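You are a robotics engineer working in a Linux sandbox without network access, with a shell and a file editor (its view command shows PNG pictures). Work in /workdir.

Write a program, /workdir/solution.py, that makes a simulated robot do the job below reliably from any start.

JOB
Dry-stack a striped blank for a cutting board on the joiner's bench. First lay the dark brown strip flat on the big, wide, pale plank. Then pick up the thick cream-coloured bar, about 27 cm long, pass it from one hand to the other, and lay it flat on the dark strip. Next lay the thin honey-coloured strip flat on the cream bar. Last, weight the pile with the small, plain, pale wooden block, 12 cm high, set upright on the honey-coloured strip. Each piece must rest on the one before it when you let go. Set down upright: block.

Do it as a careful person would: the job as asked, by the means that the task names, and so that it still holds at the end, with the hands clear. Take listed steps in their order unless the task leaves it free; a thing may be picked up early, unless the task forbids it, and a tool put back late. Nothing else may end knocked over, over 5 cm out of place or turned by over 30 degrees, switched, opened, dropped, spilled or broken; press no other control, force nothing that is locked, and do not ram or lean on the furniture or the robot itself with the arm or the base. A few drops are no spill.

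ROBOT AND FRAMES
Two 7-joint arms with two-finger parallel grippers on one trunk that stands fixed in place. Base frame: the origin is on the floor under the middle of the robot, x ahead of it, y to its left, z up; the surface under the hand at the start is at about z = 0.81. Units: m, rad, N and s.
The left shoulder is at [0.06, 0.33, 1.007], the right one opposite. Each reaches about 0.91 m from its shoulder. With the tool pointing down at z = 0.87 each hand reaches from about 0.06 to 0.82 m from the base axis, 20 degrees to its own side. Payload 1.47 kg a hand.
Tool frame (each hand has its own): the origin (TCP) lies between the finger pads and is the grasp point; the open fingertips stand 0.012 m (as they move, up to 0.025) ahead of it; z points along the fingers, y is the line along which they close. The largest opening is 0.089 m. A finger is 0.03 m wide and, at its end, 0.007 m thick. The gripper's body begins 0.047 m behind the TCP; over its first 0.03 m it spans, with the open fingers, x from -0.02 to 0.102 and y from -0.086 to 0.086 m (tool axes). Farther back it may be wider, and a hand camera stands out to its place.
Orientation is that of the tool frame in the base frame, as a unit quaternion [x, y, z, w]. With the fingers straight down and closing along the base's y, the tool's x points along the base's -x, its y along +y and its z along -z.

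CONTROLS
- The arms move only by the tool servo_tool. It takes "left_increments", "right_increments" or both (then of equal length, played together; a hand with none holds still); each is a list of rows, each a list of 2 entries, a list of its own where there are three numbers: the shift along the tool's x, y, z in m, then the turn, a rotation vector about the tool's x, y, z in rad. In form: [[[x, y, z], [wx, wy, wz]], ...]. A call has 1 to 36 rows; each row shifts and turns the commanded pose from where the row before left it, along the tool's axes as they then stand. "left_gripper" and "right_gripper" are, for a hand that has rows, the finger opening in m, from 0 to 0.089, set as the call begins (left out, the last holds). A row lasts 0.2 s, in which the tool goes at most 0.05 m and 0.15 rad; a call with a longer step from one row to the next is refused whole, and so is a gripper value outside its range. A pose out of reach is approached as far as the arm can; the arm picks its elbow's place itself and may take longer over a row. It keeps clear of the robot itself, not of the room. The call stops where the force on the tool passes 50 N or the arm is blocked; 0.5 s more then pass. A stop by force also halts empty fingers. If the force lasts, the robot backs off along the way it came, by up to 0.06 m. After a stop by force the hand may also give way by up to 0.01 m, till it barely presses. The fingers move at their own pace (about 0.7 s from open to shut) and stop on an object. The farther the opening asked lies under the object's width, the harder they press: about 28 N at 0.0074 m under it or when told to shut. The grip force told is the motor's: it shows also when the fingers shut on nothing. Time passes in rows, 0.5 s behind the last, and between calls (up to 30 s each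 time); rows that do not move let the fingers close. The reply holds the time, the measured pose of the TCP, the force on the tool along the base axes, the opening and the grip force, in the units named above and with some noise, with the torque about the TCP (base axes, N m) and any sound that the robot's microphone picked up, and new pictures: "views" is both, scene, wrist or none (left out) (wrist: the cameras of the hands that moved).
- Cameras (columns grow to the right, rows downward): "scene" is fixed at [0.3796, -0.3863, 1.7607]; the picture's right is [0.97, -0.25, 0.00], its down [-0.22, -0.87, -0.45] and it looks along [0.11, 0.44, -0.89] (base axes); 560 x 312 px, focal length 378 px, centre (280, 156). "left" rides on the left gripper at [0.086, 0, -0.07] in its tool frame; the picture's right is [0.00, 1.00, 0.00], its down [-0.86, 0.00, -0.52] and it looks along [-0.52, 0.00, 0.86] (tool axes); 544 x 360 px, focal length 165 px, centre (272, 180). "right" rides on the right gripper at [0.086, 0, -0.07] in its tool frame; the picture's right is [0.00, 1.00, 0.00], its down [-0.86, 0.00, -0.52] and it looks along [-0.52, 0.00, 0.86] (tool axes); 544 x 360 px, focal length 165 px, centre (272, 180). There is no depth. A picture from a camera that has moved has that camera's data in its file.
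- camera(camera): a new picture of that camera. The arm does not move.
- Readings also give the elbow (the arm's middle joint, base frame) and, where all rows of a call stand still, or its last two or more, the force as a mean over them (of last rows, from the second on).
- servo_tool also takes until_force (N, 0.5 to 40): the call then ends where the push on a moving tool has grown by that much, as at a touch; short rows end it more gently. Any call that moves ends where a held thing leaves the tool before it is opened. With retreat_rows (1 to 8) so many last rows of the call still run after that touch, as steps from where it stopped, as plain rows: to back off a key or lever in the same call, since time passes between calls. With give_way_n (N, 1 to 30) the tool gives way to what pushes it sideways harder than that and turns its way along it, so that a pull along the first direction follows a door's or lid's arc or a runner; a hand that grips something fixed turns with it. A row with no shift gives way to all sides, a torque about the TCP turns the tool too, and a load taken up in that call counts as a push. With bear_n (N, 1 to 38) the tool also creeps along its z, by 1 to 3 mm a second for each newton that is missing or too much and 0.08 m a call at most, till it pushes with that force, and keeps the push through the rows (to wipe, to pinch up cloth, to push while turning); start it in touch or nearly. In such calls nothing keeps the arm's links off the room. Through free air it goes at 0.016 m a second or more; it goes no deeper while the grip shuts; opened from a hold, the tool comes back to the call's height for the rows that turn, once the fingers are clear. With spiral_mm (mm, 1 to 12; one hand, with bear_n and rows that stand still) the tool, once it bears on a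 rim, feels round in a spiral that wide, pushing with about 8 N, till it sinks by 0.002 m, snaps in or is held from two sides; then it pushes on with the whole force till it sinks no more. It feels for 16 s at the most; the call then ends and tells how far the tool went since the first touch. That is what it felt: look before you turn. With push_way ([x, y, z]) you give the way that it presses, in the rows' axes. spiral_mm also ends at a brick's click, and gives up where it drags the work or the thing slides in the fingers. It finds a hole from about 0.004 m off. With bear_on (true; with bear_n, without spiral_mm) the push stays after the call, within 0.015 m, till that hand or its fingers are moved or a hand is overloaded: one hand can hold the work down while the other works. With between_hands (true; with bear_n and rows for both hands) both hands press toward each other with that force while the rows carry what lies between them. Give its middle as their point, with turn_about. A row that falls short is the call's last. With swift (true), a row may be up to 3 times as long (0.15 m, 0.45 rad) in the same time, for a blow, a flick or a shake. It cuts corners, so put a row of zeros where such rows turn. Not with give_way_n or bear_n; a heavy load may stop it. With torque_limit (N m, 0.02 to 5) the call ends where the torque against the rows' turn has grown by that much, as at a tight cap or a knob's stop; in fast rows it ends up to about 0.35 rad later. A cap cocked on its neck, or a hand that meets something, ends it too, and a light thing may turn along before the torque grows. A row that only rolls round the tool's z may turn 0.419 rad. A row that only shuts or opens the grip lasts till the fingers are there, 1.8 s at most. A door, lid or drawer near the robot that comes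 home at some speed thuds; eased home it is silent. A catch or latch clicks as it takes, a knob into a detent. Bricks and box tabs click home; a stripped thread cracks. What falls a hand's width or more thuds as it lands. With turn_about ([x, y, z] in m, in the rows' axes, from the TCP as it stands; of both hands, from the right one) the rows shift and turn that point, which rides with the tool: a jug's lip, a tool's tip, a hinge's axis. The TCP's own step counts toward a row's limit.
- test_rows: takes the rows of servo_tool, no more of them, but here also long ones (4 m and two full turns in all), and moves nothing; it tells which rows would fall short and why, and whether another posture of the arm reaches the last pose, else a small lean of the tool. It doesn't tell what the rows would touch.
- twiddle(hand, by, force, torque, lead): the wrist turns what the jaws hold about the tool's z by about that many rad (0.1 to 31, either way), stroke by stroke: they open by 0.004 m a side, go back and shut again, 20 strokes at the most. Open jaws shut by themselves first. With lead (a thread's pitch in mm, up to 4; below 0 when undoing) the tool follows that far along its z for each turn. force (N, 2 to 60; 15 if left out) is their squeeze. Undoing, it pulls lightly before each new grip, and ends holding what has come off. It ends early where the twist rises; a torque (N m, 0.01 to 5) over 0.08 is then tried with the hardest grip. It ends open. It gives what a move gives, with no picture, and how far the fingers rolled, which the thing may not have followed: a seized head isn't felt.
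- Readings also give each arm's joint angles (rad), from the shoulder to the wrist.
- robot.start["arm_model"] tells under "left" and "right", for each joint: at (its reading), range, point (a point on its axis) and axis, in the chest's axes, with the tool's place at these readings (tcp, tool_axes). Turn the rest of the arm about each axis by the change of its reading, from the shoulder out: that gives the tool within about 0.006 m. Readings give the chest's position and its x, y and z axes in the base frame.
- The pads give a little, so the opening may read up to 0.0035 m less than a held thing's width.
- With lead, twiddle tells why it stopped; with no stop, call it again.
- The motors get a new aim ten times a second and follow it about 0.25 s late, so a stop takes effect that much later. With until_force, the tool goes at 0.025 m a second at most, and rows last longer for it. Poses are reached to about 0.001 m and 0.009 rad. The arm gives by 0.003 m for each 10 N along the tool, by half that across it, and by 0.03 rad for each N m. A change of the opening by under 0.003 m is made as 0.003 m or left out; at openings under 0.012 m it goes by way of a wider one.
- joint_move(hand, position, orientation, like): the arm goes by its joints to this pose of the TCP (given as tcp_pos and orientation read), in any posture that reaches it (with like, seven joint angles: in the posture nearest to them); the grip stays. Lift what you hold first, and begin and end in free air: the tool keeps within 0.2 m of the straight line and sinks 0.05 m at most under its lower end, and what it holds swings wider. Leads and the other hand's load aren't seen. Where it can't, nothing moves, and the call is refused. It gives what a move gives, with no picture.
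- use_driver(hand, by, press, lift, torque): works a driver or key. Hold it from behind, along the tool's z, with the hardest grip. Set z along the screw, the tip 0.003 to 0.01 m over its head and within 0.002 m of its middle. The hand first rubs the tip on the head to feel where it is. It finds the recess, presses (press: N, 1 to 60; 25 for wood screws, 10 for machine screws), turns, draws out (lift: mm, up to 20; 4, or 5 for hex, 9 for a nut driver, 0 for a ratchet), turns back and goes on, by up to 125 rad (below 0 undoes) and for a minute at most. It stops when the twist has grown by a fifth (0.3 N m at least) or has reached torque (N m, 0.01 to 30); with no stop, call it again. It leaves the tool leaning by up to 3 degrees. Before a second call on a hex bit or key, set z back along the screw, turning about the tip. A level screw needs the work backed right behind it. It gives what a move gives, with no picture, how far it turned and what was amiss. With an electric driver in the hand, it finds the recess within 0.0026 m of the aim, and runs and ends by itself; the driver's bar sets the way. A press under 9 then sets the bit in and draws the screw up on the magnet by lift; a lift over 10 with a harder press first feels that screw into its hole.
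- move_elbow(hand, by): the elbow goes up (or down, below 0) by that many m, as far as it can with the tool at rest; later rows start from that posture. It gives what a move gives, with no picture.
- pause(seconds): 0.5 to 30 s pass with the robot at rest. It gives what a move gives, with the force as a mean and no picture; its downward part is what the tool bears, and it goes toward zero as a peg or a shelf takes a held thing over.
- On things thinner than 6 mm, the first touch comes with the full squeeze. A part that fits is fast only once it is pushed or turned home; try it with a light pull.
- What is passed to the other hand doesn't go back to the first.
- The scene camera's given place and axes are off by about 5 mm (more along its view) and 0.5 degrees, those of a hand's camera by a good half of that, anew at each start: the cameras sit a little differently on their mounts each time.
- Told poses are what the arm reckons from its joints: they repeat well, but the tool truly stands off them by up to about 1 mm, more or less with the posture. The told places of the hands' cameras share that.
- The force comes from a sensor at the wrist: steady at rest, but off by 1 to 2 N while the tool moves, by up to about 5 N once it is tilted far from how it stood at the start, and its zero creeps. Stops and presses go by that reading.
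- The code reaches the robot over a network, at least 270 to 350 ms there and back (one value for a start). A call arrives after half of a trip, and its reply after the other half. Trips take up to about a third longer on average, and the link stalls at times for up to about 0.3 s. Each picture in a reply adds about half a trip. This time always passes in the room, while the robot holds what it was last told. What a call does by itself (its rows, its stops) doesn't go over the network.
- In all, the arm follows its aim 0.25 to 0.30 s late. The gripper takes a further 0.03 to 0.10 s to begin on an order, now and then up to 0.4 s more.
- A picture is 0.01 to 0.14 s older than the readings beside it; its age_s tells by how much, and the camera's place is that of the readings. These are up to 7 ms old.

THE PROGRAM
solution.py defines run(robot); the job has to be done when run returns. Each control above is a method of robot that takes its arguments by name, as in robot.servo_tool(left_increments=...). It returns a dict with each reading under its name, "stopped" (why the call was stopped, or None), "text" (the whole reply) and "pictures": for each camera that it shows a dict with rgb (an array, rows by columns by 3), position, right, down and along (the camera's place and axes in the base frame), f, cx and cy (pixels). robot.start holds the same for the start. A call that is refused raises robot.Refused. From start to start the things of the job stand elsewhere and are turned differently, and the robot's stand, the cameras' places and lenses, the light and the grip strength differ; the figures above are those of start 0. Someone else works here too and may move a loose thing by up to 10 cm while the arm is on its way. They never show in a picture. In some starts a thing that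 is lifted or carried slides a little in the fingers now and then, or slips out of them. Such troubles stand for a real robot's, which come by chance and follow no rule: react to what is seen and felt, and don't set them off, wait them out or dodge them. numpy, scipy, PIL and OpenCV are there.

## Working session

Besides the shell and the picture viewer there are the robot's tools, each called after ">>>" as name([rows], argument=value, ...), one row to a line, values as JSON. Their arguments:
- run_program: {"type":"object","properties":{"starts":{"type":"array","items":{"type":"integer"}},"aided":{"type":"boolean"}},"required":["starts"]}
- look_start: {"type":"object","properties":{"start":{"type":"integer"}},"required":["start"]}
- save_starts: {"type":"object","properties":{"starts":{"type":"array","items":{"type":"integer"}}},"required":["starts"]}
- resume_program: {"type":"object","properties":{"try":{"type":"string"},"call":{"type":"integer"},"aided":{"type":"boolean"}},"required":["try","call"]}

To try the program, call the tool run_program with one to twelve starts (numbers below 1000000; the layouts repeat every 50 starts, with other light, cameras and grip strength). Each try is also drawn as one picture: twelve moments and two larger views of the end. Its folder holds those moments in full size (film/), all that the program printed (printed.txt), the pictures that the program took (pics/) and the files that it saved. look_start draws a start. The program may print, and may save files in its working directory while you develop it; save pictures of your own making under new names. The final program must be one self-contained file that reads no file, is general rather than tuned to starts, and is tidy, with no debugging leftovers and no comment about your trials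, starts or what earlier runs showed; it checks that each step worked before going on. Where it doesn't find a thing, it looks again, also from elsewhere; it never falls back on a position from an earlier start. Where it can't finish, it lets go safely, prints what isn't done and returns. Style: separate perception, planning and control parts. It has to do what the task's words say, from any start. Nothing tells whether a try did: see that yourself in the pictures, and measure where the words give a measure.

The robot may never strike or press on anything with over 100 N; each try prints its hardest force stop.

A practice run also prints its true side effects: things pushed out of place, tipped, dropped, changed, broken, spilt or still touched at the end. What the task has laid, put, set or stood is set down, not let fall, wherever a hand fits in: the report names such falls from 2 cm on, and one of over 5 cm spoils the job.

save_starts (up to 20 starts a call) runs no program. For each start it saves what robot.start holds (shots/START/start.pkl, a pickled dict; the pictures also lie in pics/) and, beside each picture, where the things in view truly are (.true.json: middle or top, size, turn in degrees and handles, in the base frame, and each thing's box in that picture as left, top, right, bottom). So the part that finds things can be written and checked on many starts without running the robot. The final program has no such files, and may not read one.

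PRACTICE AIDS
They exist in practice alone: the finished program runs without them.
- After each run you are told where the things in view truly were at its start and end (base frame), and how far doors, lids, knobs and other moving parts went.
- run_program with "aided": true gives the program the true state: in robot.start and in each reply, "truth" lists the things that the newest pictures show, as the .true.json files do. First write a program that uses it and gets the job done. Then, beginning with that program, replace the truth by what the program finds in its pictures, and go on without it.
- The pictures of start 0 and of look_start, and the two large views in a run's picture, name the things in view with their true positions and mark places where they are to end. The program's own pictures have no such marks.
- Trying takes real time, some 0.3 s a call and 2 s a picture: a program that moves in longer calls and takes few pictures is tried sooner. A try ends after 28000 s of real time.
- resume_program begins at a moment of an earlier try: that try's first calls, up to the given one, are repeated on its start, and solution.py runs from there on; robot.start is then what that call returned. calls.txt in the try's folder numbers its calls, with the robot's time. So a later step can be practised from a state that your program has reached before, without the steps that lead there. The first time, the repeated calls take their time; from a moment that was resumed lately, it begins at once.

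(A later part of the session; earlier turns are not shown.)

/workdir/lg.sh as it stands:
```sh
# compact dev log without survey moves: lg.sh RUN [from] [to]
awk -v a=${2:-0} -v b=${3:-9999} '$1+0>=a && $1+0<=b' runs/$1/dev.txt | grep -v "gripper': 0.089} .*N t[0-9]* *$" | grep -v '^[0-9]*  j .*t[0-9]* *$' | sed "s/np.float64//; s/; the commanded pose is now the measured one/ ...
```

```bash
cd /workdir && sh lg.sh 014_start17 160 345 | grep -v "relocate \(plank\|honey\).*12v" | cut -c1-175
```

```text
160 . r 9 [0.374 0.222 0.908] F [ 0.1 0.6 -1.2] op 0.0502 24N t388 
161 check_grip right err(0.7 -0.8 3.3 | 1.0) tilt 1.6/3 e0.68 t0.41 s0.35 =0.41 [0.0s]
162 . r 4 [0.371 0.223 0.911] F [ 0.1 0.2 -1.2] op 0.0502 24N t390 
163 . r 27 {'until_force': 5.0} [0.372 0.222 0.895] F [0. 0.5 0.7] op 0.0502 24N t395 stopped in row 18 (right hand): TOUCH; the commanded pose now lies on the row's line, as 
164 . r 1 {g: 0.07100000000000001} [0.372 0.222 0.895] F [ 0.2 0.4 -0.1] op 0.0711 0N t396 
165 . r 8 [0.367 0.189 0.944] F [-0.2 0.6 -0.1] op 0.0711 0N t398 
170 relocate plank 3v moved 2.7 err(-1.8 0.2 0.0 | 0.0) e0.62 t0.93 s0.62 =0.62 [0.1s]
170 relocate honey strip 3v moved 0.8 err(-0.1 -1.1 0.0 | 0.6) e0.66 t0.65 s0.74 =0.63 [0.1s]
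170 ## The honey strip is laid.
170 plan_pick block left 1.3 w40+34 off+2 lean15 camT [3.4s]
170 plan_pick block right 1.3 None [1.1s]
171 . l 16 [0.562 0.145 1.021] F [-0.7 0.1 -0.6] op 0.0885 0N t416 
172 relocate block 1v moved 2.5 err(-0.5 -1.1 0.0 | 0.0) e0.51 t0.88 s1.00 =0.51 [0.0s]
173 . l 1 {g: 0.07400000000000001} [0.562 0.145 1.021] F [-0.6 0. -0.5] op 0.0737 0N t418 
174 . l 8 [0.577 0.133 0.959] F [-0.6 0. -0.2] op 0.0737 0N t420 
175 nudge block moved 0.6 err(-0.4 -0.5 0.0 | 0.4) e0.48 t0.52 s1.00 =0.40 [0.0s]
176 . l 3 [0.577 0.133 0.953] F [-0.4 0.1 -0.2] op 0.0737 0N t422 
177 . l 15 {'until_force': 5.0} [0.588 0.123 0.906] F [-0.7 0. -0.1] op 0.0737 0N t426 
178 . l 1 {g: 0.025} [0.588 0.123 0.907] F [ 0.3 -0.2 -0.5] op 0.0399 24N t428 
179 . l 7 [0.588 0.124 0.932] F [-0.8 -0.1 -3. ] op 0.0399 24N t430 
180 check_grip left err(-0.3 -0.0 0.4 | 0.4) e0.49 t0.08 s0.07 =0.11 [0.1s]
180 plan_put 0.6 [0.4s]
181 . l 12 [0.449 0.18 1.007] F [-0.3 0.6 -2.4] op 0.0399 24N t434 
182 . l 6 [0.449 0.18 1.019] F [-0.2 1.4 -1.2] op 0.0399 24N t436 
183 TRUTH honey strip [0.37, 0.188, 0.873] -97.0 -> [0.363, 0.187, 0.873] -99.0 0
183 FAULT block [0.44 0.17 0.985]
183 ## Setback: injected slip.
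215 relocate block 12v moved 1.0 err(7.5 86.4 25.0 | -1.1) tilt 0.0/90 e0.11 t0.61 s1.00 =0.10 [2.4s]
215 find_fallen block err(-101.6 619.9 -35.0 | -84.7) tilt 90.0/90 e0.28 t0.83 s1.00 =0.28 [107.2s]
215 find_fallen honey strip err(0.7 0.2 0.0 | 0.1) e0.54 t0.67 s1.00 =0.53 [25.1s]
215 plan_pick block left 5.5 w70+13 off-0 lean24 camU [13.6s]
215 plan_pick block right 5.5 None [0.4s]
216 . l 29 [0.328 0.785 0.944] F [-0.5 0.9 0.4] op 0.0889 0N t536 
217 relocate block 1v moved 31.1 err(-104.6 589.2 -35.0 | -88.5) tilt 90.0/90 e0.17 t0.19 s1.00 =0.08 [0.5s]
217 ## Setback: the block is not where it was.
249 relocate block 12v moved 25.3 err(-103.4 594.7 -35.0 | -85.8) tilt 90.0/90 e0.21 t0.87 s1.00 =0.21 [1.9s]
249 find_fallen block err(-99.4 620.5 -19.9 | -89.3) tilt 85.1/90 e0.30 t0.89 s1.00 =0.30 [73.0s]
249 plan_pick block left 6.9 w70+19 off-0 lean39 camU [4.1s]
249 plan_pick block right 6.9 None [0.2s]
250 . l 29 [0.343 0.78 0.944] F [-1.5 -2.2 4.1] op 0.0889 0N t643 stopped in row 29 (left hand): the force on the tool passed its limit at 70 N (the readings are from after th
250 ## Setback: the left hand was stopped: stopped in row 29 (left hand): the force on the tool passed its limit at 70 N (the readings are from after the stop).
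251 ## Setback while letting go: the left hand fell short of its goal.
279 relocate block 12v moved 1.1 err(-98.4 620.6 -19.9 | -90.0) tilt 85.1/90 e0.18 t0.89 s1.00 =0.18 [1.3s]
279 find_fallen block err(159.5 462.3 5.0 | 2.0) tilt 0.0/90 e0.30 t0.62 s0.77 =0.27 [51.9s]
279 plan_pick block left 7.8 w40+34 off-13 lean54 camU [17.4s]
279 plan_pick block right 7.8 None [0.1s]
279 plan_pick block left 7.8 w40+34 off-13 lean54 camU [19.2s]
279 plan_pick block right 7.8 None [0.1s]
280 . l 11 [0.589 0.484 0.94 ] F [ 0.3 -2.4 1.1] op 0.0889 0N t744 
281 relocate block 1v moved 9.0 err(152.9 467.8 5.0 | 7.8) tilt 0.0/90 e0.37 t0.50 s1.00 =0.29 [0.2s]
282 . l 1 {g: 0.07400000000000001} [0.59 0.483 0.942] F [ 0.7 -3.5 2.3] op 0.0741 1N t746 
283 . l 5 [0.59 0.493 0.941] F [ 1.8 -6.2 6.9] op 0.0749 2N t748 
284 nudge block moved 0.6 err(152.5 467.4 5.0 | 8.2) tilt 0.0/90 e0.40 t0.50 s1.00 =0.32 [0.0s]
285 . l 3 [0.589 0.497 0.938] F [ 2.8 -5.5 9.1] op 0.0756 4N t750 
286 . l 15 {'until_force': 5.0} [0.59 0.5 0.936] F [ 0.5 -2. 1. ] op 0.0737 0N t752 stopped in row 4 (left hand): TOUCH; the commanded pose now lies on the row's line, as far 
287 . l 5 [0.59 0.482 0.941] F [ 0.4 -2.6 1.4] op 0.0737 0N t754 
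287 ## Setback: the left hand touched something on its way to the block.
319 relocate block 12v moved 3.5 err(152.6 469.8 5.0 | 3.5) tilt 0.0/90 e0.31 t0.59 s0.87 =0.27 [1.1s]
319 find_fallen block err(151.8 471.5 19.3 | 5.0) tilt 3.0/90 e0.36 t0.76 s0.67 =0.36 [55.6s]
319 plan_pick block left 4.8 w40+34 off-12 lean69 camT [8.1s]
319 plan_pick block right 4.8 None [0.1s]
319 plan_pick block left 4.8 w40+34 off-12 lean69 camT [8.1s]
319 plan_pick block right 4.8 None [0.1s]
320 . l 31 [0.584 0.43 0.96 ] F [ 0.9 -3.1 1.4] op 0.0889 0N t850 
321 relocate block 1v moved 2.1 err(151.3 473.6 19.3 | 5.7) tilt 3.0/90 e0.29 t0.26 s1.00 =0.16 [0.3s]
321 ## Setback: the block is not where it was.
```

```bash
cd /workdir && sh lg.sh 014_start8 28 100 | grep -v '^[0-9]* \. .*N t[0-9]* *$' | cut -c1-175; grep TRUTH runs/014_start8/dev.txt
```

```text
28 find_pieces err(-0.3 -1.8 0.0 | 0.6) e0.63 t0.96 s0.91 =0.63; err(-0.3 0.8 0.0 | -0.1) tilt 0.0/0 e0.48 t0.83 s1.00 =0.48; err(1.6 0.5 0.0 | 0.0) tilt 0.0/0 e0.54 t0.92 s1.
28 bench_front 0.288 [0.1s]
28 plan_pick dark strip right 2.3 w50+34 off+50 lean12 camU [1.9s]
28 plan_pick dark strip left 2.3 None [1.0s]
30 relocate dark strip 1v moved 1.4 err(-1.7 0.9 0.0 | -0.0) e0.52 t0.84 s0.73 =0.52 [0.0s]
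33 nudge dark strip moved 0.2 err(-1.8 1.1 0.0 | -0.1) e0.54 t0.63 s0.68 =0.50 [0.0s]
34 TRUTH dark strip [0.43, -0.128, 0.817] 0.0 -> [0.439, -0.13, 0.817] 0.0 0
35 TRUTH dark strip [0.439, -0.13, 0.817] 0.0 -> [0.49, -0.144, 0.817] 1.0 0
36 TRUTH dark strip [0.49, -0.144, 0.817] 1.0 -> [0.491, -0.128, 0.817] 0.0 0
38 check_grip right err(-62.8 1.5 -1.7 | -0.4) tilt 0.5/0 e0.47 t0.47 s0.46 =0.35 [0.0s]
38 plan_put 0.8 [0.3s]
41 check_grip right err(0.7 63.2 0.2 | 0.2) tilt 1.9/2 e0.38 t0.60 s0.55 =0.34 [0.1s]
41 nudge plank moved 2.3 err(-0.9 -0.5 0.0 | 0.3) e0.62 t0.96 s0.58 =0.62 [0.0s]
43 check_grip right err(0.7 63.5 -2.5 | 0.4) tilt 0.3/0 e0.48 t0.61 s0.45 =0.41 [0.0s]
45 . r 27 {'until_force': 5.0} [0.364 0.132 0.864] F [-0.2 -0.9 0.1] op 0.0500 28N t113 stopped in row 21 (right hand): TOUCH; the commanded pose now lies on the row's line, a
52 relocate plank 3v moved 0.8 err(-1.2 0.2 0.0 | 0.3) e0.65 t0.93 s0.92 =0.65 [0.1s]
52 relocate dark strip 3v moved 2.8 err(0.7 65.0 0.0 | 0.8) e0.49 t0.82 s0.73 =0.49 [0.0s]
52 ## The dark strip is laid.
52 plan_pick cream bar right 1.8 w60+29 off+35 lean24 camU [1.5s]
52 plan_pick cream bar left 1.8 None [0.8s]
55 relocate cream bar 1v moved 1.5 err(0.1 0.5 0.0 | -0.1) e0.57 t0.84 s1.00 =0.57 [0.0s]
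58 nudge cream bar moved 0.3 err(0.3 0.6 0.0 | -0.1) e0.57 t0.78 s1.00 =0.57 [0.0s]
63 check_grip right err(0.2 1.4 -1.3 | -0.1) tilt 0.4/0 e0.45 t0.64 s0.80 =0.43 [0.0s]
63 plan_put 0.6 [0.5s]
66 check_grip right err(-0.4 1.2 -0.4 | 0.0) tilt 0.4/0 e0.58 t0.72 s0.80 =0.58 [0.0s]
66 plan_pick cream bar left 1.5 w60+29 off-20 lean52 camT [1.3s]
69 check_grip right err(-0.6 1.2 0.4 | 0.0) tilt 0.6/0 e0.53 t0.69 s0.81 =0.53 [0.1s]
73 check_grip right err(-0.7 1.1 0.2 | 0.1) tilt 0.8/0 e0.52 t0.66 s0.84 =0.50 [0.0s]
80 plan_put 0.5 [0.3s]
83 check_grip left err(-0.9 1.1 3.7 | -0.0) tilt 1.1/0 e0.58 t0.77 s0.47 =0.56 [0.0s]
83 nudge dark strip moved 0.7 err(0.1 65.0 0.0 | 0.5) e0.47 t0.84 s0.50 =0.47 [0.0s]
85 check_grip left err(-1.2 0.6 2.5 | -0.0) tilt 0.6/1 e0.47 t0.79 s0.47 =0.46 [0.0s]
87 . l 27 {'until_force': 5.0} [0.367 0.203 0.871] F [0.4 1.1 0.1] op 0.0600 28N t204 stopped in row 17 (left hand): TOUCH; the commanded pose now lies on the row's line, as f
94 relocate plank 3v moved 0.4 err(-1.0 0.6 0.0 | 0.3) e0.64 t0.92 s0.88 =0.64 [0.1s]
94 relocate cream bar 3v moved 1.6 err(-0.4 -0.6 0.0 | 0.1) e0.51 t0.95 s1.00 =0.51 [0.1s]
94 ## The cream bar is laid.
94 plan_pick honey strip left 1.6 w50+34 off+0 lean44 camT [1.5s]
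94 plan_pick honey strip right 1.6 None [0.7s]
96 relocate honey strip 1v moved 0.8 err(-0.6 0.4 0.0 | 0.9) e0.59 t0.83 s1.00 =0.59 [0.0s]
99 nudge honey strip moved 0.4 err(-0.6 0.4 0.0 | 0.7) e0.62 t0.75 s0.79 =0.62 [0.0s]
34 TRUTH dark strip [0.43, -0.128, 0.817] 0.0 -> [0.439, -0.13, 0.817] 0.0 0
35 TRUTH dark strip [0.439, -0.13, 0.817] 0.0 -> [0.49, -0.144, 0.817] 1.0 0
36 TRUTH dark strip [0.49, -0.144, 0.817] 1.0 -> [0.491, -0.128, 0.817] 0.0 0
```

```bash
cd /workdir && ls && wc -l src/*.py && cat build.sh && cat src/00_head.py src/10_geometry.py
```

```text
all_src.py
build.sh
carve.pkl
carve.py
cases.py
col.py
dev_fault.py
dev_tail.py
devlib.py
dry.sh
dry40.sh
e1.py
e2.py
e3.py
e4.py
ed.py
env.sh
explib.py
fake0.py
kin0.py
lg.sh
mont.py
ov.py
pics
rack.py
runs
s1.txt
s2.txt
shots
show.py
sim.py
snap.py
solution.py
src
st.py
start0
t1.py
t2.py
t3.py
t4.py
t5.py
t_a.py
t_b.py
t_c.py
t_cl.py
t_close.py
t_col.py
t_d.py
t_edge.py
t_fall.py
t_find.py
t_find1.py
t_gl.py
t_grip.py
t_grip2.py
t_mount.py
t_out.py
t_rack.py
t_slide.py
t_slides.py
t_st.py
t_topple.py
t_tq.py
tab.py
tab2.py
v
why.py
   54 src/00_head.py
  258 src/10_geometry.py
  349 src/20_perception.py
  188 src/25_scene.py
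  367 src/30_planning.py
  105 src/40_control.py
  383 src/50_job.py
 1704 total
#!/bin/sh
cd /workdir; cat src/*.py > solution.py
[ "$1" = final ] || cat dev_tail.py >> solution.py
[ "$1" = fault ] && cat dev_fault.py >> solution.py
python3 -c "import ast;ast.parse(open('solution.py').read())" && wc -l solution.py
"""Dry-stack a cutting-board blank: dark strip, cream bar, honey strip, block.

The file has five parts:
  geometry    poses, boxes and the shape of the arms
  perception  finds the pieces and the clutter in the pictures of the hand cameras
  planning    chooses grasps and paths by simulating the arms
  control     drives the robot
  job         the steps in their order, each checked before the next
"""
from contextlib import suppress
from copy import copy
from dataclasses import dataclass, replace
from functools import cache
from itertools import product

import cv2
import numpy as np
from scipy import fft, ndimage, optimize
from scipy.spatial.transform import Rotation

HANDS = ("left", "right")
SIDE = {"left": 1.0, "right": -1.0}
OTHER = {"left": "right", "right": "left"}
UP = np.array([0.0, 0.0, 1.0])
WIDE_OPEN = 0.089

BENCH_Z = 0.81
BENCH_AREA = ((0.14, 1.00), (-0.62, 0.80))      # x and y range that is searched and mapped
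NEAREST_BENCH_FRONT = 0.24                      # x of the bench's front edge, till it has been measured
BENCH_DEPTH = 0.61                              # from the front edge to the wall
RACK_SETBACK, RACK_Z = 0.335, 1.16              # the timber rack overhangs all beyond this, above this height


@dataclass(frozen=True)
class Piece:
    """A wooden cuboid. `tint` is its colour against the plank's: log brightness, redness, saturation."""
    name: str
    size: tuple
    tint: tuple
    tint_spread: tuple


PLANK = Piece("plank", (0.66, 0.20, 0.020), (0.0, 0.0, 0.0), (0.45, 0.04, 0.03))
WALNUT = Piece("dark strip", (0.28, 0.05, 0.014), (-0.75, 0.149, 0.015), (0.45, 0.05, 0.06))
BAR = Piece("cream bar", (0.27, 0.06, 0.022), (0.0, 0.0, 0.0), (0.55, 0.04, 0.03))
OAK = Piece("honey strip", (0.24, 0.05, 0.014), (-0.37, -0.06, 0.127), (0.55, 0.05, 0.04))
BLOCK = Piece("block", (0.07, 0.04, 0.120), (-0.20, 0.052, 0.025), (0.90, 0.05, 0.04))
PILE = (PLANK, WALNUT, BAR, OAK, BLOCK)         # from the bottom up; the last size of each ends vertical


class Trouble(Exception):
    """A step went wrong in a way that a fresh look and another try may mend."""


# ======================================================================================
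# Geometry. Poses are 4 x 4 matrices; most functions also take stacks of them.
# ======================================================================================

def pose_of(position=(0.0, 0.0, 0.0), rotation=np.eye(3)):
    position, rotation = np.asarray(position, float), np.asarray(rotation, float)
    pose = np.zeros(np.broadcast_shapes(position.shape[:-1], rotation.shape[:-2]) + (4, 4))
    pose[..., :3, :3], pose[..., :3, 3], pose[..., 3, 3] = rotation, position, 1.0
    return pose


def transposed(matrix):
    return np.swapaxes(matrix, -1, -2)


def inverse(pose):
    rotation = transposed(pose[..., :3, :3])
    return pose_of(-(rotation @ pose[..., :3, 3:])[..., 0], rotation)


def transform(pose, points):
    return points @ transposed(pose[..., :3, :3]) + pose[..., None, :3, 3]


def turn(vector):
    """Rotation matrices of rotation vectors."""
    vector = np.asarray(vector, float)
    return Rotation.from_rotvec(vector.reshape(-1, 3)).as_matrix().reshape(vector.shape[:-1] + (3, 3))


def turn_vector(rotation):
    """Rotation vectors of rotation matrices."""
    return Rotation.from_matrix(rotation.reshape(-1, 3, 3)).as_rotvec().reshape(rotation.shape[:-1])


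def yaw_turn(angle):
    return turn(np.multiply.outer(angle, UP))


def shifted(pose, shift):
    return pose_of(pose[..., :3, 3] + shift, pose[..., :3, :3])


def twisted(pose, twist):
    """The pose shifted and turned about its own origin, both in the base frame's axes."""
    return pose_of(pose[:3, 3] + twist[..., :3], turn(twist[..., 3:]) @ pose[:3, :3])


def unit(vectors):
    return vectors / np.maximum(np.linalg.norm(vectors, axis=-1, keepdims=True), 1e-9)


def swing_between(first, last):
    """Rotation vectors of the shortest turns that take unit vectors onto others."""
    normal = np.cross(first, last)
    angle = np.arctan2(np.linalg.norm(normal, axis=-1), np.sum(first * last, axis=-1))
    return unit(normal) * angle[..., None]


def backed(pose, distance):
    """A tool pose drawn back along its fingers."""
    return shifted(pose, -np.asarray(distance) * pose[..., :3, 2])


def tool_rotation(heading, lean, spin):
    """Fingers leaning from straight down towards `heading`; spin 0 has the camera under them (degrees)."""
    heading, lean, spin = np.radians([heading, lean, spin])
    return yaw_turn(heading) @ turn([0.0, np.pi - lean, 0.0]) @ yaw_turn(-spin)


@dataclass(frozen=True, eq=False)
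class Box:
    """A piece at a pose."""
    piece: Piece
    pose: np.ndarray

    @property
    def centre(self):
        return self.pose[:3, 3]

    @property
    def axes(self):
        return self.pose[:3, :3]

    @property
    def half(self):
        return np.array(self.piece.size) / 2

    @property
    def vertical(self):
        """Index of the axis that is nearest to the vertical."""
        return int(np.argmax(np.abs(self.axes[2])))

    @property
    def long_way(self):
        """The longer of the two level axes."""
        return self.axes[:, np.argmax(self.half * (np.arange(3) != self.vertical))]

    @property
    def tilt(self):
        """Angle from the attitude that the piece has in the pile."""
        return np.arccos(min(1.0, abs(self.axes[2, 2])))

    @property
    def bottom(self):
        return self.centre[2] - np.abs(self.axes[2]) @ self.half

    @property
    def top(self):
        return self.centre[2] + np.abs(self.axes[2]) @ self.half

    @property
    def level_axes(self):
        """The axes as they would stand with the box lying evenly on its lowest face."""
        upward = self.axes[:, self.vertical] * np.sign(self.axes[2, self.vertical])
        return turn(swing_between(upward, UP)) @ self.axes

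    @property
    def corners(self):
        return transform(self.pose, self.half * list(product((-1, 1), repeat=3)))

    def at(self, pose):
        return replace(self, pose=pose)

    def named_like(self, other):
        """The same box, with its axes given the senses that are nearest to another's."""
        senses = np.array([(1, 1, 1), (1, -1, -1), (-1, 1, -1), (-1, -1, 1)])
        return self.at(pose_of(self.centre, self.axes * senses[np.argmax(senses @ np.diag(self.axes.T @ other.axes))]))

    def distance(self, points):
        """Signed distance of points from the surface."""
        beyond = np.abs(np.tensordot(self.axes, points - self.centre, (0, -1))).T - self.half
        x, y, z = beyond.T
        outside = np.sqrt(np.maximum(x, 0.0) ** 2 + np.maximum(y, 0.0) ** 2 + np.maximum(z, 0.0) ** 2)
        return outside + np.minimum(np.maximum(np.maximum(x, y), z), 0.0)

    def hides(self, eye, points):
        """Whether the box lies between `eye` and each point."""
        origin, way = (eye - self.centre) @ self.axes, (points - eye) @ self.axes
        way = np.where(np.abs(way) < 1e-9, 1e-9, way)
        near, far = (-self.half - origin) / way, (self.half - origin) / way
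        enters, leaves = np.minimum(near, far).max(axis=-1), np.maximum(near, far).min(axis=-1)
        return (enters < leaves) & (leaves > 0.0) & (enters < 0.99)

    def edge_points(self, spacing, margin=0.0):
        """Points on the twelve edges in the box's frame, and the index of the axis each edge follows."""
        points, follows = [], []
        for axis in range(3):
            reach = self.half[axis] - margin
            steps = np.linspace(-reach, reach, max(2, int(2 * reach / spacing) + 1))
            for signs in product((-1, 1), repeat=2):
                edge = np.tile(np.insert(signs, axis, 0) * self.half, (len(steps), 1))
                edge[:, axis] = steps
                points.append(edge)
                follows += [axis] * len(steps)
        return np.concatenate(points), np.array(follows)


def gap_between(first, second):
    """How far a box has moved: the mean way from each of its corners to the nearest of the other's."""
    return np.linalg.norm(first.corners[:, None] - second.corners, axis=2).min(axis=1).mean()


def finger_advance(opening):
    """How far the linkage has carried the fingers forward from where they stand when wide open."""
    sideways = 0.0355 - (WIDE_OPEN - np.asarray(opening)) / 2
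    return np.sqrt(0.055 ** 2 - sideways ** 2) - 0.042


def fingertip_depth(opening):
    return 0.012 + finger_advance(opening)


@cache
def hand_spheres(opening):
    """The hand as rows of x, y, z, radius in the tool frame."""
    gap, ahead = opening / 2, finger_advance(opening)
    blades = [(edge * (0.015 - radius), gap + radius, z + ahead, radius) for edge in (-1, 0, 1)
              for z, radius in ((0.0084, 0.0036), (-0.001, 0.0062), (-0.016, 0.008))]
    links = [(0.0, gap + 0.014, ahead - 0.036, 0.015), (0.0, gap + 0.027, ahead - 0.052, 0.016),
             (0.0, 0.045, -0.078, 0.026), (0.0, 0.018, -0.070, 0.023), (0.0, 0.025, -0.110, 0.036)]
    middle = [(0.086, 0.0, -0.072, 0.024), (0.055, 0.0, -0.110, 0.020), (0.0, 0.0, -0.145, 0.041),
              (-0.048, 0.0, -0.120, 0.027), (-0.048, 0.0, -0.160, 0.027), (0.0, 0.0, -0.195, 0.043),
              (0.0, 0.0, -0.257, 0.050)]
    mirror = np.array([1, -1, 1, 1])
    return np.concatenate([blades, blades * mirror, links, links * mirror, middle])


class Arm:
    """Kinematics and bulk of one arm, for whole stacks of joint vectors."""

    # Link, then x, y, z from the shoulder with all joints of the left arm at zero, then radius.
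    BULK = np.array([
        (2, 0.052, 0.000, 0.293, 0.060), (3, 0.052, -0.050, 0.293, 0.052), (3, -0.025, -0.020, 0.340, 0.057),
        (3, -0.025, 0.000, 0.410, 0.050), (3, -0.025, 0.000, 0.470, 0.048), (4, -0.025, 0.025, 0.510, 0.045),
        (4, -0.025, 0.055, 0.555, 0.038), (4, -0.025, 0.060, 0.595, 0.038), (4, -0.025, 0.050, 0.635, 0.044),
        (5, -0.025, -0.020, 0.635, 0.048), (5, -0.065, -0.010, 0.650, 0.050)])

    def __init__(self, hand, start):
        model = start["arm_model"][hand]
        chest = pose_of(start["chest position"], np.transpose(start["chest axes"]))
        self.points = transform(chest, np.array(model["point"], float))
        self.axes = unit(np.array(model["axis"], float) @ chest[:3, :3].T)
        self.tool = chest @ pose_of(model["tcp"], Rotation.from_matrix(np.transpose(model["tool_axes"])).as_matrix())
        self.at, self.limits = np.array(model["at"]), np.array(model["range"])
        self.shoulder = self.points[0]
        self.bulk_links = self.BULK[:, 0].astype(int)
        at_zero = self.shoulder + self.BULK[:, 1:4] * (1.0, SIDE[hand], 1.0)
        self.bulk = transform(inverse(self.links(np.zeros(7))[self.bulk_links]), at_zero[:, None])
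        self.column = [(*self.shoulder[:2], self.shoulder[2] + z, 0.075) for z in (-0.18, -0.09, 0.0)]

    def links(self, joints):
        """How each link has moved from where the model has it."""
        turns = turn((joints - self.at)[..., None] * self.axes)
        links = pose_of(self.points - (turns @ self.points[..., None])[..., 0], turns)
        for k in range(1, 7):
            links[..., k, :, :] = links[..., k - 1, :, :] @ links[..., k, :, :]
        return links

    def tool_pose(self, joints):
        return self.links(joints)[..., 6, :, :] @ self.tool

    def spheres(self, joints):
        """Rows of x, y, z, radius from the elbow to the wrist."""
        centres = transform(self.links(joints)[..., self.bulk_links, :, :], self.bulk)[..., 0, :]
        return np.concatenate([centres, np.broadcast_to(self.BULK[:, 4:], centres.shape[:-1] + (1,))], axis=-1)

    def strain(self, joints, miss):
        """Cost of standing near a joint's end, stretched out, with the wrist bent backwards, or off the goal."""
        play = np.minimum(joints - self.limits[:, 0], self.limits[:, 1] - joints).min(axis=1)
        return (1.5 * np.maximum(1 - play / 0.25, 0.0) ** 2 + 8 * np.maximum(0.85 - joints[:, 3], 0.0)
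                + 1.5 * np.clip(0.4 - joints[:, 5], 0.0, 0.6) + 2000 * np.maximum(miss - 0.002, 0.0))

    def follow(self, joints, targets):
        """Joints after a small step to the target poses with least joint motion, and the miss in metres."""
        free = np.ones(joints.shape)
        for _ in range(3):
            links = self.links(joints)
            tool = links[:, 6] @ self.tool
            spin = targets[:, :3, :3] @ transposed(tool[:, :3, :3])
            error = np.concatenate([targets[:, :3, 3] - tool[:, :3, 3],
                                    (spin - transposed(spin))[:, (2, 0, 1), (1, 2, 0)] / 2], axis=1)
            axes = (links[..., :3, :3] @ self.axes[..., None])[..., 0]
            levers = tool[:, None, :3, 3] - transform(links, self.points[:, None])[:, :, 0]
            columns = np.concatenate([np.cross(axes, levers), axes], axis=2) * free[..., None]
            step = columns @ np.linalg.solve(transposed(columns) @ columns + 2e-5 * np.eye(6), error[..., None])
            wanted = joints + np.clip(step[..., 0], -0.5, 0.5)
            joints = np.clip(wanted, *self.limits.T)
            free *= joints == wanted
        return joints, np.linalg.norm(error * (1, 1, 1, 0.2, 0.2, 0.2), axis=1)


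def placed_spheres(pose, spheres):
    """Rows of x, y, z, radius carried from a pose's frame into the base frame."""
    centres = transform(pose, spheres[..., :3])
    return np.concatenate([centres, np.broadcast_to(spheres[..., 3:], centres.shape[:-1] + (1,))], axis=-1)
```

```bash
cd /workdir && cat src/20_perception.py
```

```text
# ======================================================================================
# Perception. Pieces are found by the outline and tint of their top face, then fitted by all
# their edges. The same fit corrects the camera mounts. Clutter comes from stereo.
# ======================================================================================

CHANNEL_WEIGHTS = np.float32([1.0, 2.5, 2.5])
TINT_AXES = np.float32([[1, 0, 0], [0, 1, -1], [0.09, 0.5, 0.5]])              # shade deepens every colour a little
ON_A_SURFACE = np.eye(6)[[0, 1, 5]] * np.array([[0.02], [0.02], [0.2]])       # twists, scaled to their spread
ANYHOW = np.diag([0.02, 0.02, 0.02, 0.2, 0.2, 0.2])
ATTITUDES = turn(np.pi / 2 * np.array([[0, -1, 0], [1, 0, 0], [0, 0, 0]]))    # with the first, second, third size up
WIDE_REACHES = (0.012, 0.010, 0.008, 0.007)                                   # of the first steps of a rough fit
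MOUNT_SPREAD = np.array([0.003, 0.003, 0.005, 0.006, 0.006, 0.006])


def lookup(image, pixels):
    """Bilinear samples of an image at an array of (column, row)."""
    flat = np.clip(pixels, -10, 1e4).astype(np.float32).reshape(-1, 2)
    padded = np.pad(flat, ((0, 256 - len(flat) % 256), (0, 0))).reshape(-1, 256, 2)
    values = cv2.remap(image, padded, None, cv2.INTER_LINEAR).reshape((-1,) + image.shape[2:])
    return values[:len(flat)].reshape(pixels.shape[:-1] + image.shape[2:])


def edge_tensor(colour):
    """Per pixel the xx, xy, yy of the colour gradient, scaled so that any clear edge peaks near one."""
    dx, dy = (cv2.Sobel(colour * CHANNEL_WEIGHTS, cv2.CV_32F, *order, scale=1 / 8) for order in ((1, 0), (0, 1)))
    tensor = np.dstack([(dx * dx).sum(axis=2), (dx * dy).sum(axis=2), (dy * dy).sum(axis=2)])
    strongest = cv2.dilate(np.sqrt(tensor[..., 0] + tensor[..., 2]), np.ones((5, 5), np.uint8))
    return tensor / (strongest[..., None] + 0.025) ** 2


def edge_strength(tensor, normals):
    """How strongly an edge runs across each normal, less what runs along it."""
    x, y = normals[..., 0], normals[..., 1]
    across = tensor[..., 0] * x * x + 2 * tensor[..., 1] * x * y + tensor[..., 2] * y * y
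    along = tensor[..., 0] + tensor[..., 2] - across
    return np.maximum(np.sqrt(np.maximum(across, 0.0)) - np.sqrt(np.maximum(along, 0.0)), 0.0)


class Camera:
    """What is learnt about one hand camera: how it really sits, and how it shows the plank's colour."""

    def __init__(self):
        self.mount = np.zeros(6)
        self.white = np.zeros(3, np.float32)


class View:
    """One picture, with the robot masked out of it."""

    def __init__(self, camera, picture, tool, opening, other_arm):
        self.camera = camera
        self.told = pose_of(picture["position"], Rotation.from_matrix(
            np.column_stack([picture[axis] for axis in ("right", "down", "along")])).as_matrix())
        self.f, self.middle = picture["f"], np.array([picture["cx"], picture["cy"]]) - 0.5
        logs = np.log(cv2.GaussianBlur(picture["rgb"].astype(np.float32), (0, 0), 0.7) + 4.0)
        self.colour = np.dstack([logs.mean(axis=2), logs[..., 0] - logs[..., 1], logs[..., 1] - logs[..., 2]])
        self.tints = cv2.GaussianBlur(self.colour @ TINT_AXES.T, (0, 0), 1.0)
        self.edges = edge_tensor(self.colour)
        self.clear = self._without_robot(tool, opening, other_arm)

    @property
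    def pose(self):
        return self.told @ twisted(np.eye(4), self.camera.mount)

    @property
    def eye(self):
        return self.pose[:3, 3]

    def rays(self):
        """Per pixel the way it looks in the base frame, one unit deep."""
        rows, columns = np.indices(self.colour.shape[:2])
        local = np.dstack([(np.dstack([columns, rows]) - self.middle) / self.f, np.ones(rows.shape)])
        return local @ self.pose[:3, :3].T

    def project(self, points):
        pose = self.pose
        local = (points - pose[:3, 3]) @ pose[:3, :3]
        depth = np.maximum(local[..., 2], 1e-3)
        return local[..., :2] / depth[..., None] * self.f + self.middle, depth

    def shows(self, points, others=()):
        """Whether each point is in the picture, with neither the robot nor another piece before it."""
        seen = lookup(self.clear, self.project(points)[0]) > 0.99
        for box in others:
            seen &= ~box.hides(self.eye, points)
        return seen

    def covered_by(self, boxes):
        """Which pixels show one of the boxes or lie just beside it."""
        covered = np.zeros(self.clear.shape, np.uint8)
        for box in boxes:
            pixels, depth = self.project(transform(box.pose, box.edge_points(0.02)[0]))
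            if (depth > 0.02).any():
                cv2.fillConvexPoly(covered, cv2.convexHull(np.int32(pixels[depth > 0.02])), 1)
        return cv2.dilate(covered, np.ones((11, 11), np.uint8)) > 0

    def likeness(self, piece, pixels):
        """How well the colour at these pixels fits the piece, from 0 to 1."""
        off = lookup(self.tints, pixels) - self.camera.white - np.float32(piece.tint)
        return np.exp(-0.5 * ((off / np.float32(piece.tint_spread)) ** 2).sum(axis=-1))

    def _without_robot(self, tool, opening, other_arm):
        clear = np.zeros(self.colour.shape[:2], np.uint8)
        clear[2:-2, 2:-2] = 1
        gap, ahead = opening / 2, finger_advance(opening)
        blade = [(gap, 0.012), (gap + 0.007, 0.012), (gap, -0.034), (gap + 0.016, -0.030)]
        link = [(gap, -0.034), (gap + 0.020, -0.026), (gap + 0.040, -0.048), (gap + 0.030, -0.066), (0.012, -0.066)]
        parts = [[(x, side * y, z + ahead) for x in (-0.016, 0.016) for y, z in outline]
                 for side in (-1, 1) for outline in (blade, link)]
        parts.append(list(product((-0.02, 0.02), (-0.045, 0.045), (-0.044, -0.08))))
        for corners in parts:
            pixels = self.project(transform(tool, np.array(corners)))[0]
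            cv2.fillConvexPoly(clear, cv2.convexHull(np.round(pixels).astype(np.int32)), 0)
        ways = unit(self.rays()).astype(np.float32)
        for *centre, radius in other_arm:
            towards = centre - self.eye
            clear[ways @ towards.astype(np.float32) > np.sqrt(max(towards @ towards - radius ** 2, 0.0))] = 0
        return cv2.erode(clear, np.ones((9, 9), np.uint8)).astype(np.float32)


def balance_white(views):
    """Take the palest wide patch on the front of the bench, the plank, as each camera's reference colour."""
    x, y = np.meshgrid(np.arange(0.25, 0.62, 0.005), np.arange(-0.2, 0.6, 0.005))
    points = np.dstack([x, y, np.full(x.shape, BENCH_Z + PLANK.size[2])]).reshape(-1, 3)
    for camera in {view.camera for view in views}:
        colours = np.concatenate([lookup(view.tints, view.project(points[view.shows(points)])[0])
                                  for view in views if view.camera is camera])
        camera.white = np.median(colours[colours[:, 0] > np.percentile(colours[:, 0], 65)], axis=0)


@dataclass
class Outline:
    """Points on those edges of a box that one view shows, with the edges' normals in the picture."""
    local: np.ndarray
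    follows: np.ndarray
    normals: np.ndarray

    @classmethod
    def of(cls, box, view, others):
        local, follows = box.edge_points(0.008, margin=0.003)
        eye = (view.eye - box.centre) @ box.axes
        facing = (np.sign(local) * (eye - local) > 0.002) & (np.arange(3) != follows[:, None])
        points = transform(box.pose, local)
        keep = facing.any(axis=1) & view.shows(points, others)
        points, follows = points[keep], follows[keep]
        along = unit(view.project(points + 0.001 * box.axes.T[follows])[0] - view.project(points)[0])
        return cls(local[keep], follows, along[:, ::-1] * (1, -1))

    def strength(self, view, poses):
        """Edge strength at each point, for one pose of the box or a stack of them."""
        return edge_strength(lookup(view.edges, view.project(transform(poses, self.local))[0]), self.normals)


def edge_misses(box, view, others, reach):
    """Where the pictured edges lie off the box's: points, pixel gradients, misses in pixels, weights."""
    outline = Outline.of(box, view, others)
    points = transform(box.pose, outline.local)
    pixels, depth = view.project(points)
    radius = np.maximum(reach * view.f / depth, 1.5)[:, None]
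    offsets = radius * np.linspace(-1.5, 1.5, 25)
    normals = outline.normals[:, None]
    strength = edge_strength(lookup(view.edges, pixels[:, None] + offsets[..., None] * normals), normals)
    peaks = (strength[:, 1:-1] >= strength[:, :-2]) & (strength[:, 1:-1] >= strength[:, 2:])
    merit = np.pad(peaks, ((0, 0), (1, 1))) * strength * np.exp(-(offsets / radius) ** 2)
    best = merit.argmax(axis=1)[:, None]
    around = strength ** 4 * (np.abs(offsets - np.take_along_axis(offsets, best, 1)) < 1.2) + 1e-12
    misses = (around * offsets).sum(axis=1) / around.sum(axis=1)
    slant = ((pixels - view.middle) * outline.normals).sum(axis=1)
    gradients = np.column_stack([view.f * outline.normals, -slant]) / depth[:, None] @ view.pose[:3, :3].T
    return points, gradients, misses, merit.max(axis=1, initial=0.0) ** 2


def fit_edges(boxes, views, freedom, others=(), reaches=(0.006, 0.004, 0.003, 0.002, 0.002), cameras=()):
    """Move the boxes by the twists in `freedom`, and the mounts of `cameras`, till their edges fit."""
    size = len(freedom)
    shared = len(boxes) * size
    values = np.concatenate([np.zeros(shared), *(camera.mount / MOUNT_SPREAD for camera in cameras)])
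    fitted = list(boxes)
    for reach in reaches:
        normal, pull = np.eye(len(values)), -values
        for (k, box), view in product(enumerate(fitted), views):
            around = [*others, *fitted[:k], *fitted[k + 1:]]
            points, gradients, misses, weights = edge_misses(box, view, around, reach)
            rows = np.zeros((len(points), len(values)))
            rows[:, k * size:(k + 1) * size] = np.hstack(
                [gradients, np.cross(points - box.centre, gradients)]) @ freedom.T
            if view.camera in cameras:
                first, axes = shared + 6 * cameras.index(view.camera), view.pose[:3, :3]
                rows[:, first:first + 6] = -np.hstack(
                    [gradients @ axes, np.cross(points - view.eye, gradients) @ axes]) * MOUNT_SPREAD
            normal += 0.5 * (rows.T * weights) @ rows
            pull = pull + 0.5 * (rows.T * weights) @ misses
        values = values + np.linalg.solve(normal, pull)
        fitted = [box.at(twisted(box.pose, values[k * size:(k + 1) * size] @ freedom)) for k, box in enumerate(boxes)]
        for camera, mount in zip(cameras, values[shared:].reshape(-1, 6)):
            camera.mount = mount * MOUNT_SPREAD
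    return fitted


@dataclass(frozen=True)
class Evidence:
    """How well pictures bear out a box: mean edge strength, fit of tint, share of its top rim in view."""
    edges: float
    tint: float
    seen: float

    @property
    def score(self):
        return self.edges * min(1.0, 0.3 + self.tint) * min(1.0, 0.5 + self.seen)

    @property
    def convincing(self):
        return self.score > 0.17

    @property
    def sure(self):
        return self.score > 0.33

    def beats(self, other):
        return self.score > 1.2 * other.score


def weigh(box, views, others=()):
    rim, _ = box.edge_points(0.01)
    rim = rim[rim[:, box.vertical] * np.sign(box.axes[2, box.vertical]) > box.half[box.vertical] * 0.99]
    inside = rim * np.where(np.arange(3) == box.vertical, 1.0, 0.6)
    rim, inside = transform(box.pose, rim), transform(box.pose, inside)
    sums, counts, tints, seen = np.zeros(3), np.zeros(3), [], np.zeros(len(rim), bool)
    for view in views:
        outline = Outline.of(box, view, others)
        sums += np.bincount(outline.follows, outline.strength(view, box.pose), 3)
        counts += np.bincount(outline.follows, minlength=3)
        from_above = unit(view.eye - inside)[:, 2] > 0.1
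        tints.append(view.likeness(box.piece, view.project(inside[view.shows(inside, others) & from_above])[0]))
        seen |= view.shows(rim, others)
    tints, shares = np.concatenate(tints), np.sqrt(counts)       # short edges must not be outvoted by long ones
    edges = shares @ (sums / (counts + 1)) / (shares.sum() + 1e-9)
    return Evidence(edges, (tints.sum() + 0.5) / (len(tints) + 1), seen.mean())


def vertical_edges(feet, height, views):
    """For each foot point, how strongly the pictures show an upright edge of this height on it."""
    total, looks = 0.0, 3.0
    for view in views:
        way = unit(view.project(feet + height * UP)[0] - view.project(feet)[0])
        for share in (0.2, 0.45, 0.7, 0.9):
            points = feet + share * height * UP
            seen = view.shows(points)
            total = total + seen * edge_strength(lookup(view.edges, view.project(points)[0]), way[..., ::-1] * (1, -1))
            looks = looks + seen
    return total / looks


def top_face_candidates(piece, attitude, floor, views, area, others, count):
    """The likeliest boxes for a piece that rests in `attitude` at height `floor` within `area`."""
    step, headings = 0.004, np.radians(np.arange(0.0, 180.0, 3.0))
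    length, width, height = np.abs(attitude) @ piece.size
    x, y = np.meshgrid(*(np.arange(low, high, step) for low, high in area))
    points = np.dstack([x, y, np.full(x.shape, floor + height)])
    tensor, tint, looks = np.zeros(x.shape + (3,), np.float32), np.zeros(x.shape, np.float32), 0.0
    for view in views:
        pixels, depth = view.project(points)
        weight = (view.shows(points, others) * np.minimum(1.0, 0.3 / depth)).astype(np.float32)
        tensor += weight[..., None] * edge_tensor(lookup(view.colour, pixels))
        tint += weight * view.likeness(piece, pixels)
        looks = looks + weight
    tensor, tint, seen = tensor / (looks[..., None] + 0.5), tint / (looks + 1e-6), np.float32(looks > 0)
    foot = np.dstack([x, y, np.full(x.shape, floor + 0.006)])
    for box in others:
        taken = box.distance(foot) < 0
        tint[taken], seen[taken] = -2.0, 1.0

    span = int(np.hypot(length, width) / 2 / step) + 5
    shape = [fft.next_fast_len(max(size + span, 2 * span + 1), real=True) for size in seen.shape]

    def spectrum(image):
        return fft.rfft2(np.float32(image), shape)

    def mean_under(mask, image_spectrum):
        """The mean of an image over the seen part of a symmetric mask, wherever that is laid."""
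        kernel = spectrum(mask / mask.sum())
        total, share = (np.roll(fft.irfft2(layer * kernel, shape), (-span, -span), (0, 1))[:len(x), :x.shape[1]]
                        for layer in (image_spectrum, seen_spectrum))
        return total / (share + 0.25)

    seen_spectrum, tint_spectrum, halo = spectrum(seen), spectrum(tint), spectrum(np.maximum(tint, 0.0))
    posts = spectrum(vertical_edges(foot, height, views)) if height > 0.05 else None
    offsets = np.dstack(np.meshgrid(*[np.arange(-span, span + 1) * step] * 2))
    scores = []
    for heading in headings:
        along, across = np.float32(yaw_turn(heading).T[:2, :2])
        past_end, past_side = np.abs(offsets @ along) - length / 2, np.abs(offsets @ across) - width / 2
        past = np.maximum(past_end, past_side)
        sides, ends = (np.maximum(1 - np.abs(edge) / step, 0) * (past < step) for edge in (past_side, past_end))
        score = (mean_under(sides, spectrum(edge_strength(tensor, across)))
                 + 0.6 * mean_under(ends, spectrum(edge_strength(tensor, along))))
        if posts is None:
            score -= 0.3 * mean_under((past > step) & (past < 4 * step), halo)
        else:
            score += 1.5 * mean_under(sides * ends, posts)
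        fill = mean_under(past < -step, tint_spectrum)
        scores.append(score * np.clip(0.3 + 2 * fill, 0.0, 1.0) + 0.6 * fill)
    best, heading = np.max(scores, axis=0), headings[np.argmax(scores, axis=0)]
    peaks = np.flatnonzero(best == ndimage.maximum_filter(best, size=7))
    return [Box(piece, pose_of((x.flat[k], y.flat[k], floor + height / 2), yaw_turn(heading.flat[k]) @ attitude))
            for k in peaks[np.argsort(-best.flat[peaks])[:count]]]


def slide_lengthwise(box, views, others):
    """The long edges don't fix a strip along its length: put it where its end edges show best."""
    shifts = np.arange(-0.03, 0.0301, 0.001)
    poses = shifted(box.pose, shifts[:, None] * box.axes[:, np.argmax(box.half)])
    total = -np.abs(shifts)
    for view in views:
        outline = Outline.of(box, view, others)
        total += outline.strength(view, poses)[:, outline.follows != np.argmax(box.half)].sum(axis=1)
    return box.at(poses[np.argmax(total)])


def refine(box, views, others, freedom=ON_A_SURFACE):
    box, = fit_edges([box], views, freedom, others, reaches=(0.006, 0.004, 0.003))
    if box.vertical != np.argmax(box.half):
        box = slide_lengthwise(box, views, others)
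    return fit_edges([box], views, freedom, others, reaches=(0.003, 0.002, 0.002))[0]


def best_of(boxes, views, others):
    """The box that the pictures bear out best, and its evidence."""
    return max(((box, weigh(box, views, others)) for box in boxes), key=lambda pair: pair[1].score)


def search(piece, views, others, area=BENCH_AREA, attitude=np.eye(3), floor=BENCH_Z, count=5):
    candidates = top_face_candidates(piece, attitude, floor, views, area, others, count)
    return best_of([refine(box, views, others) for box in candidates], views, others)


def find_pieces(views, cameras):
    """Search the bench for all pieces, the plainest first; each one found sharpens the camera mounts."""
    balance_white(views)
    found = []
    for piece in PILE:
        box, evidence = search(piece, views, found)
        reaches = (0.006, 0.005, 0.004, 0.003, 0.002, 0.002)
        found = fit_edges([*found, box], views, ON_A_SURFACE, cameras=cameras,
                          reaches=reaches if found else WIDE_REACHES + reaches)
    found = [refine(box, views, [other for other in found if other is not box]) for box in found]
    return fit_edges(found, views, ON_A_SURFACE, cameras=cameras, reaches=(0.003, 0.002, 0.002))
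```

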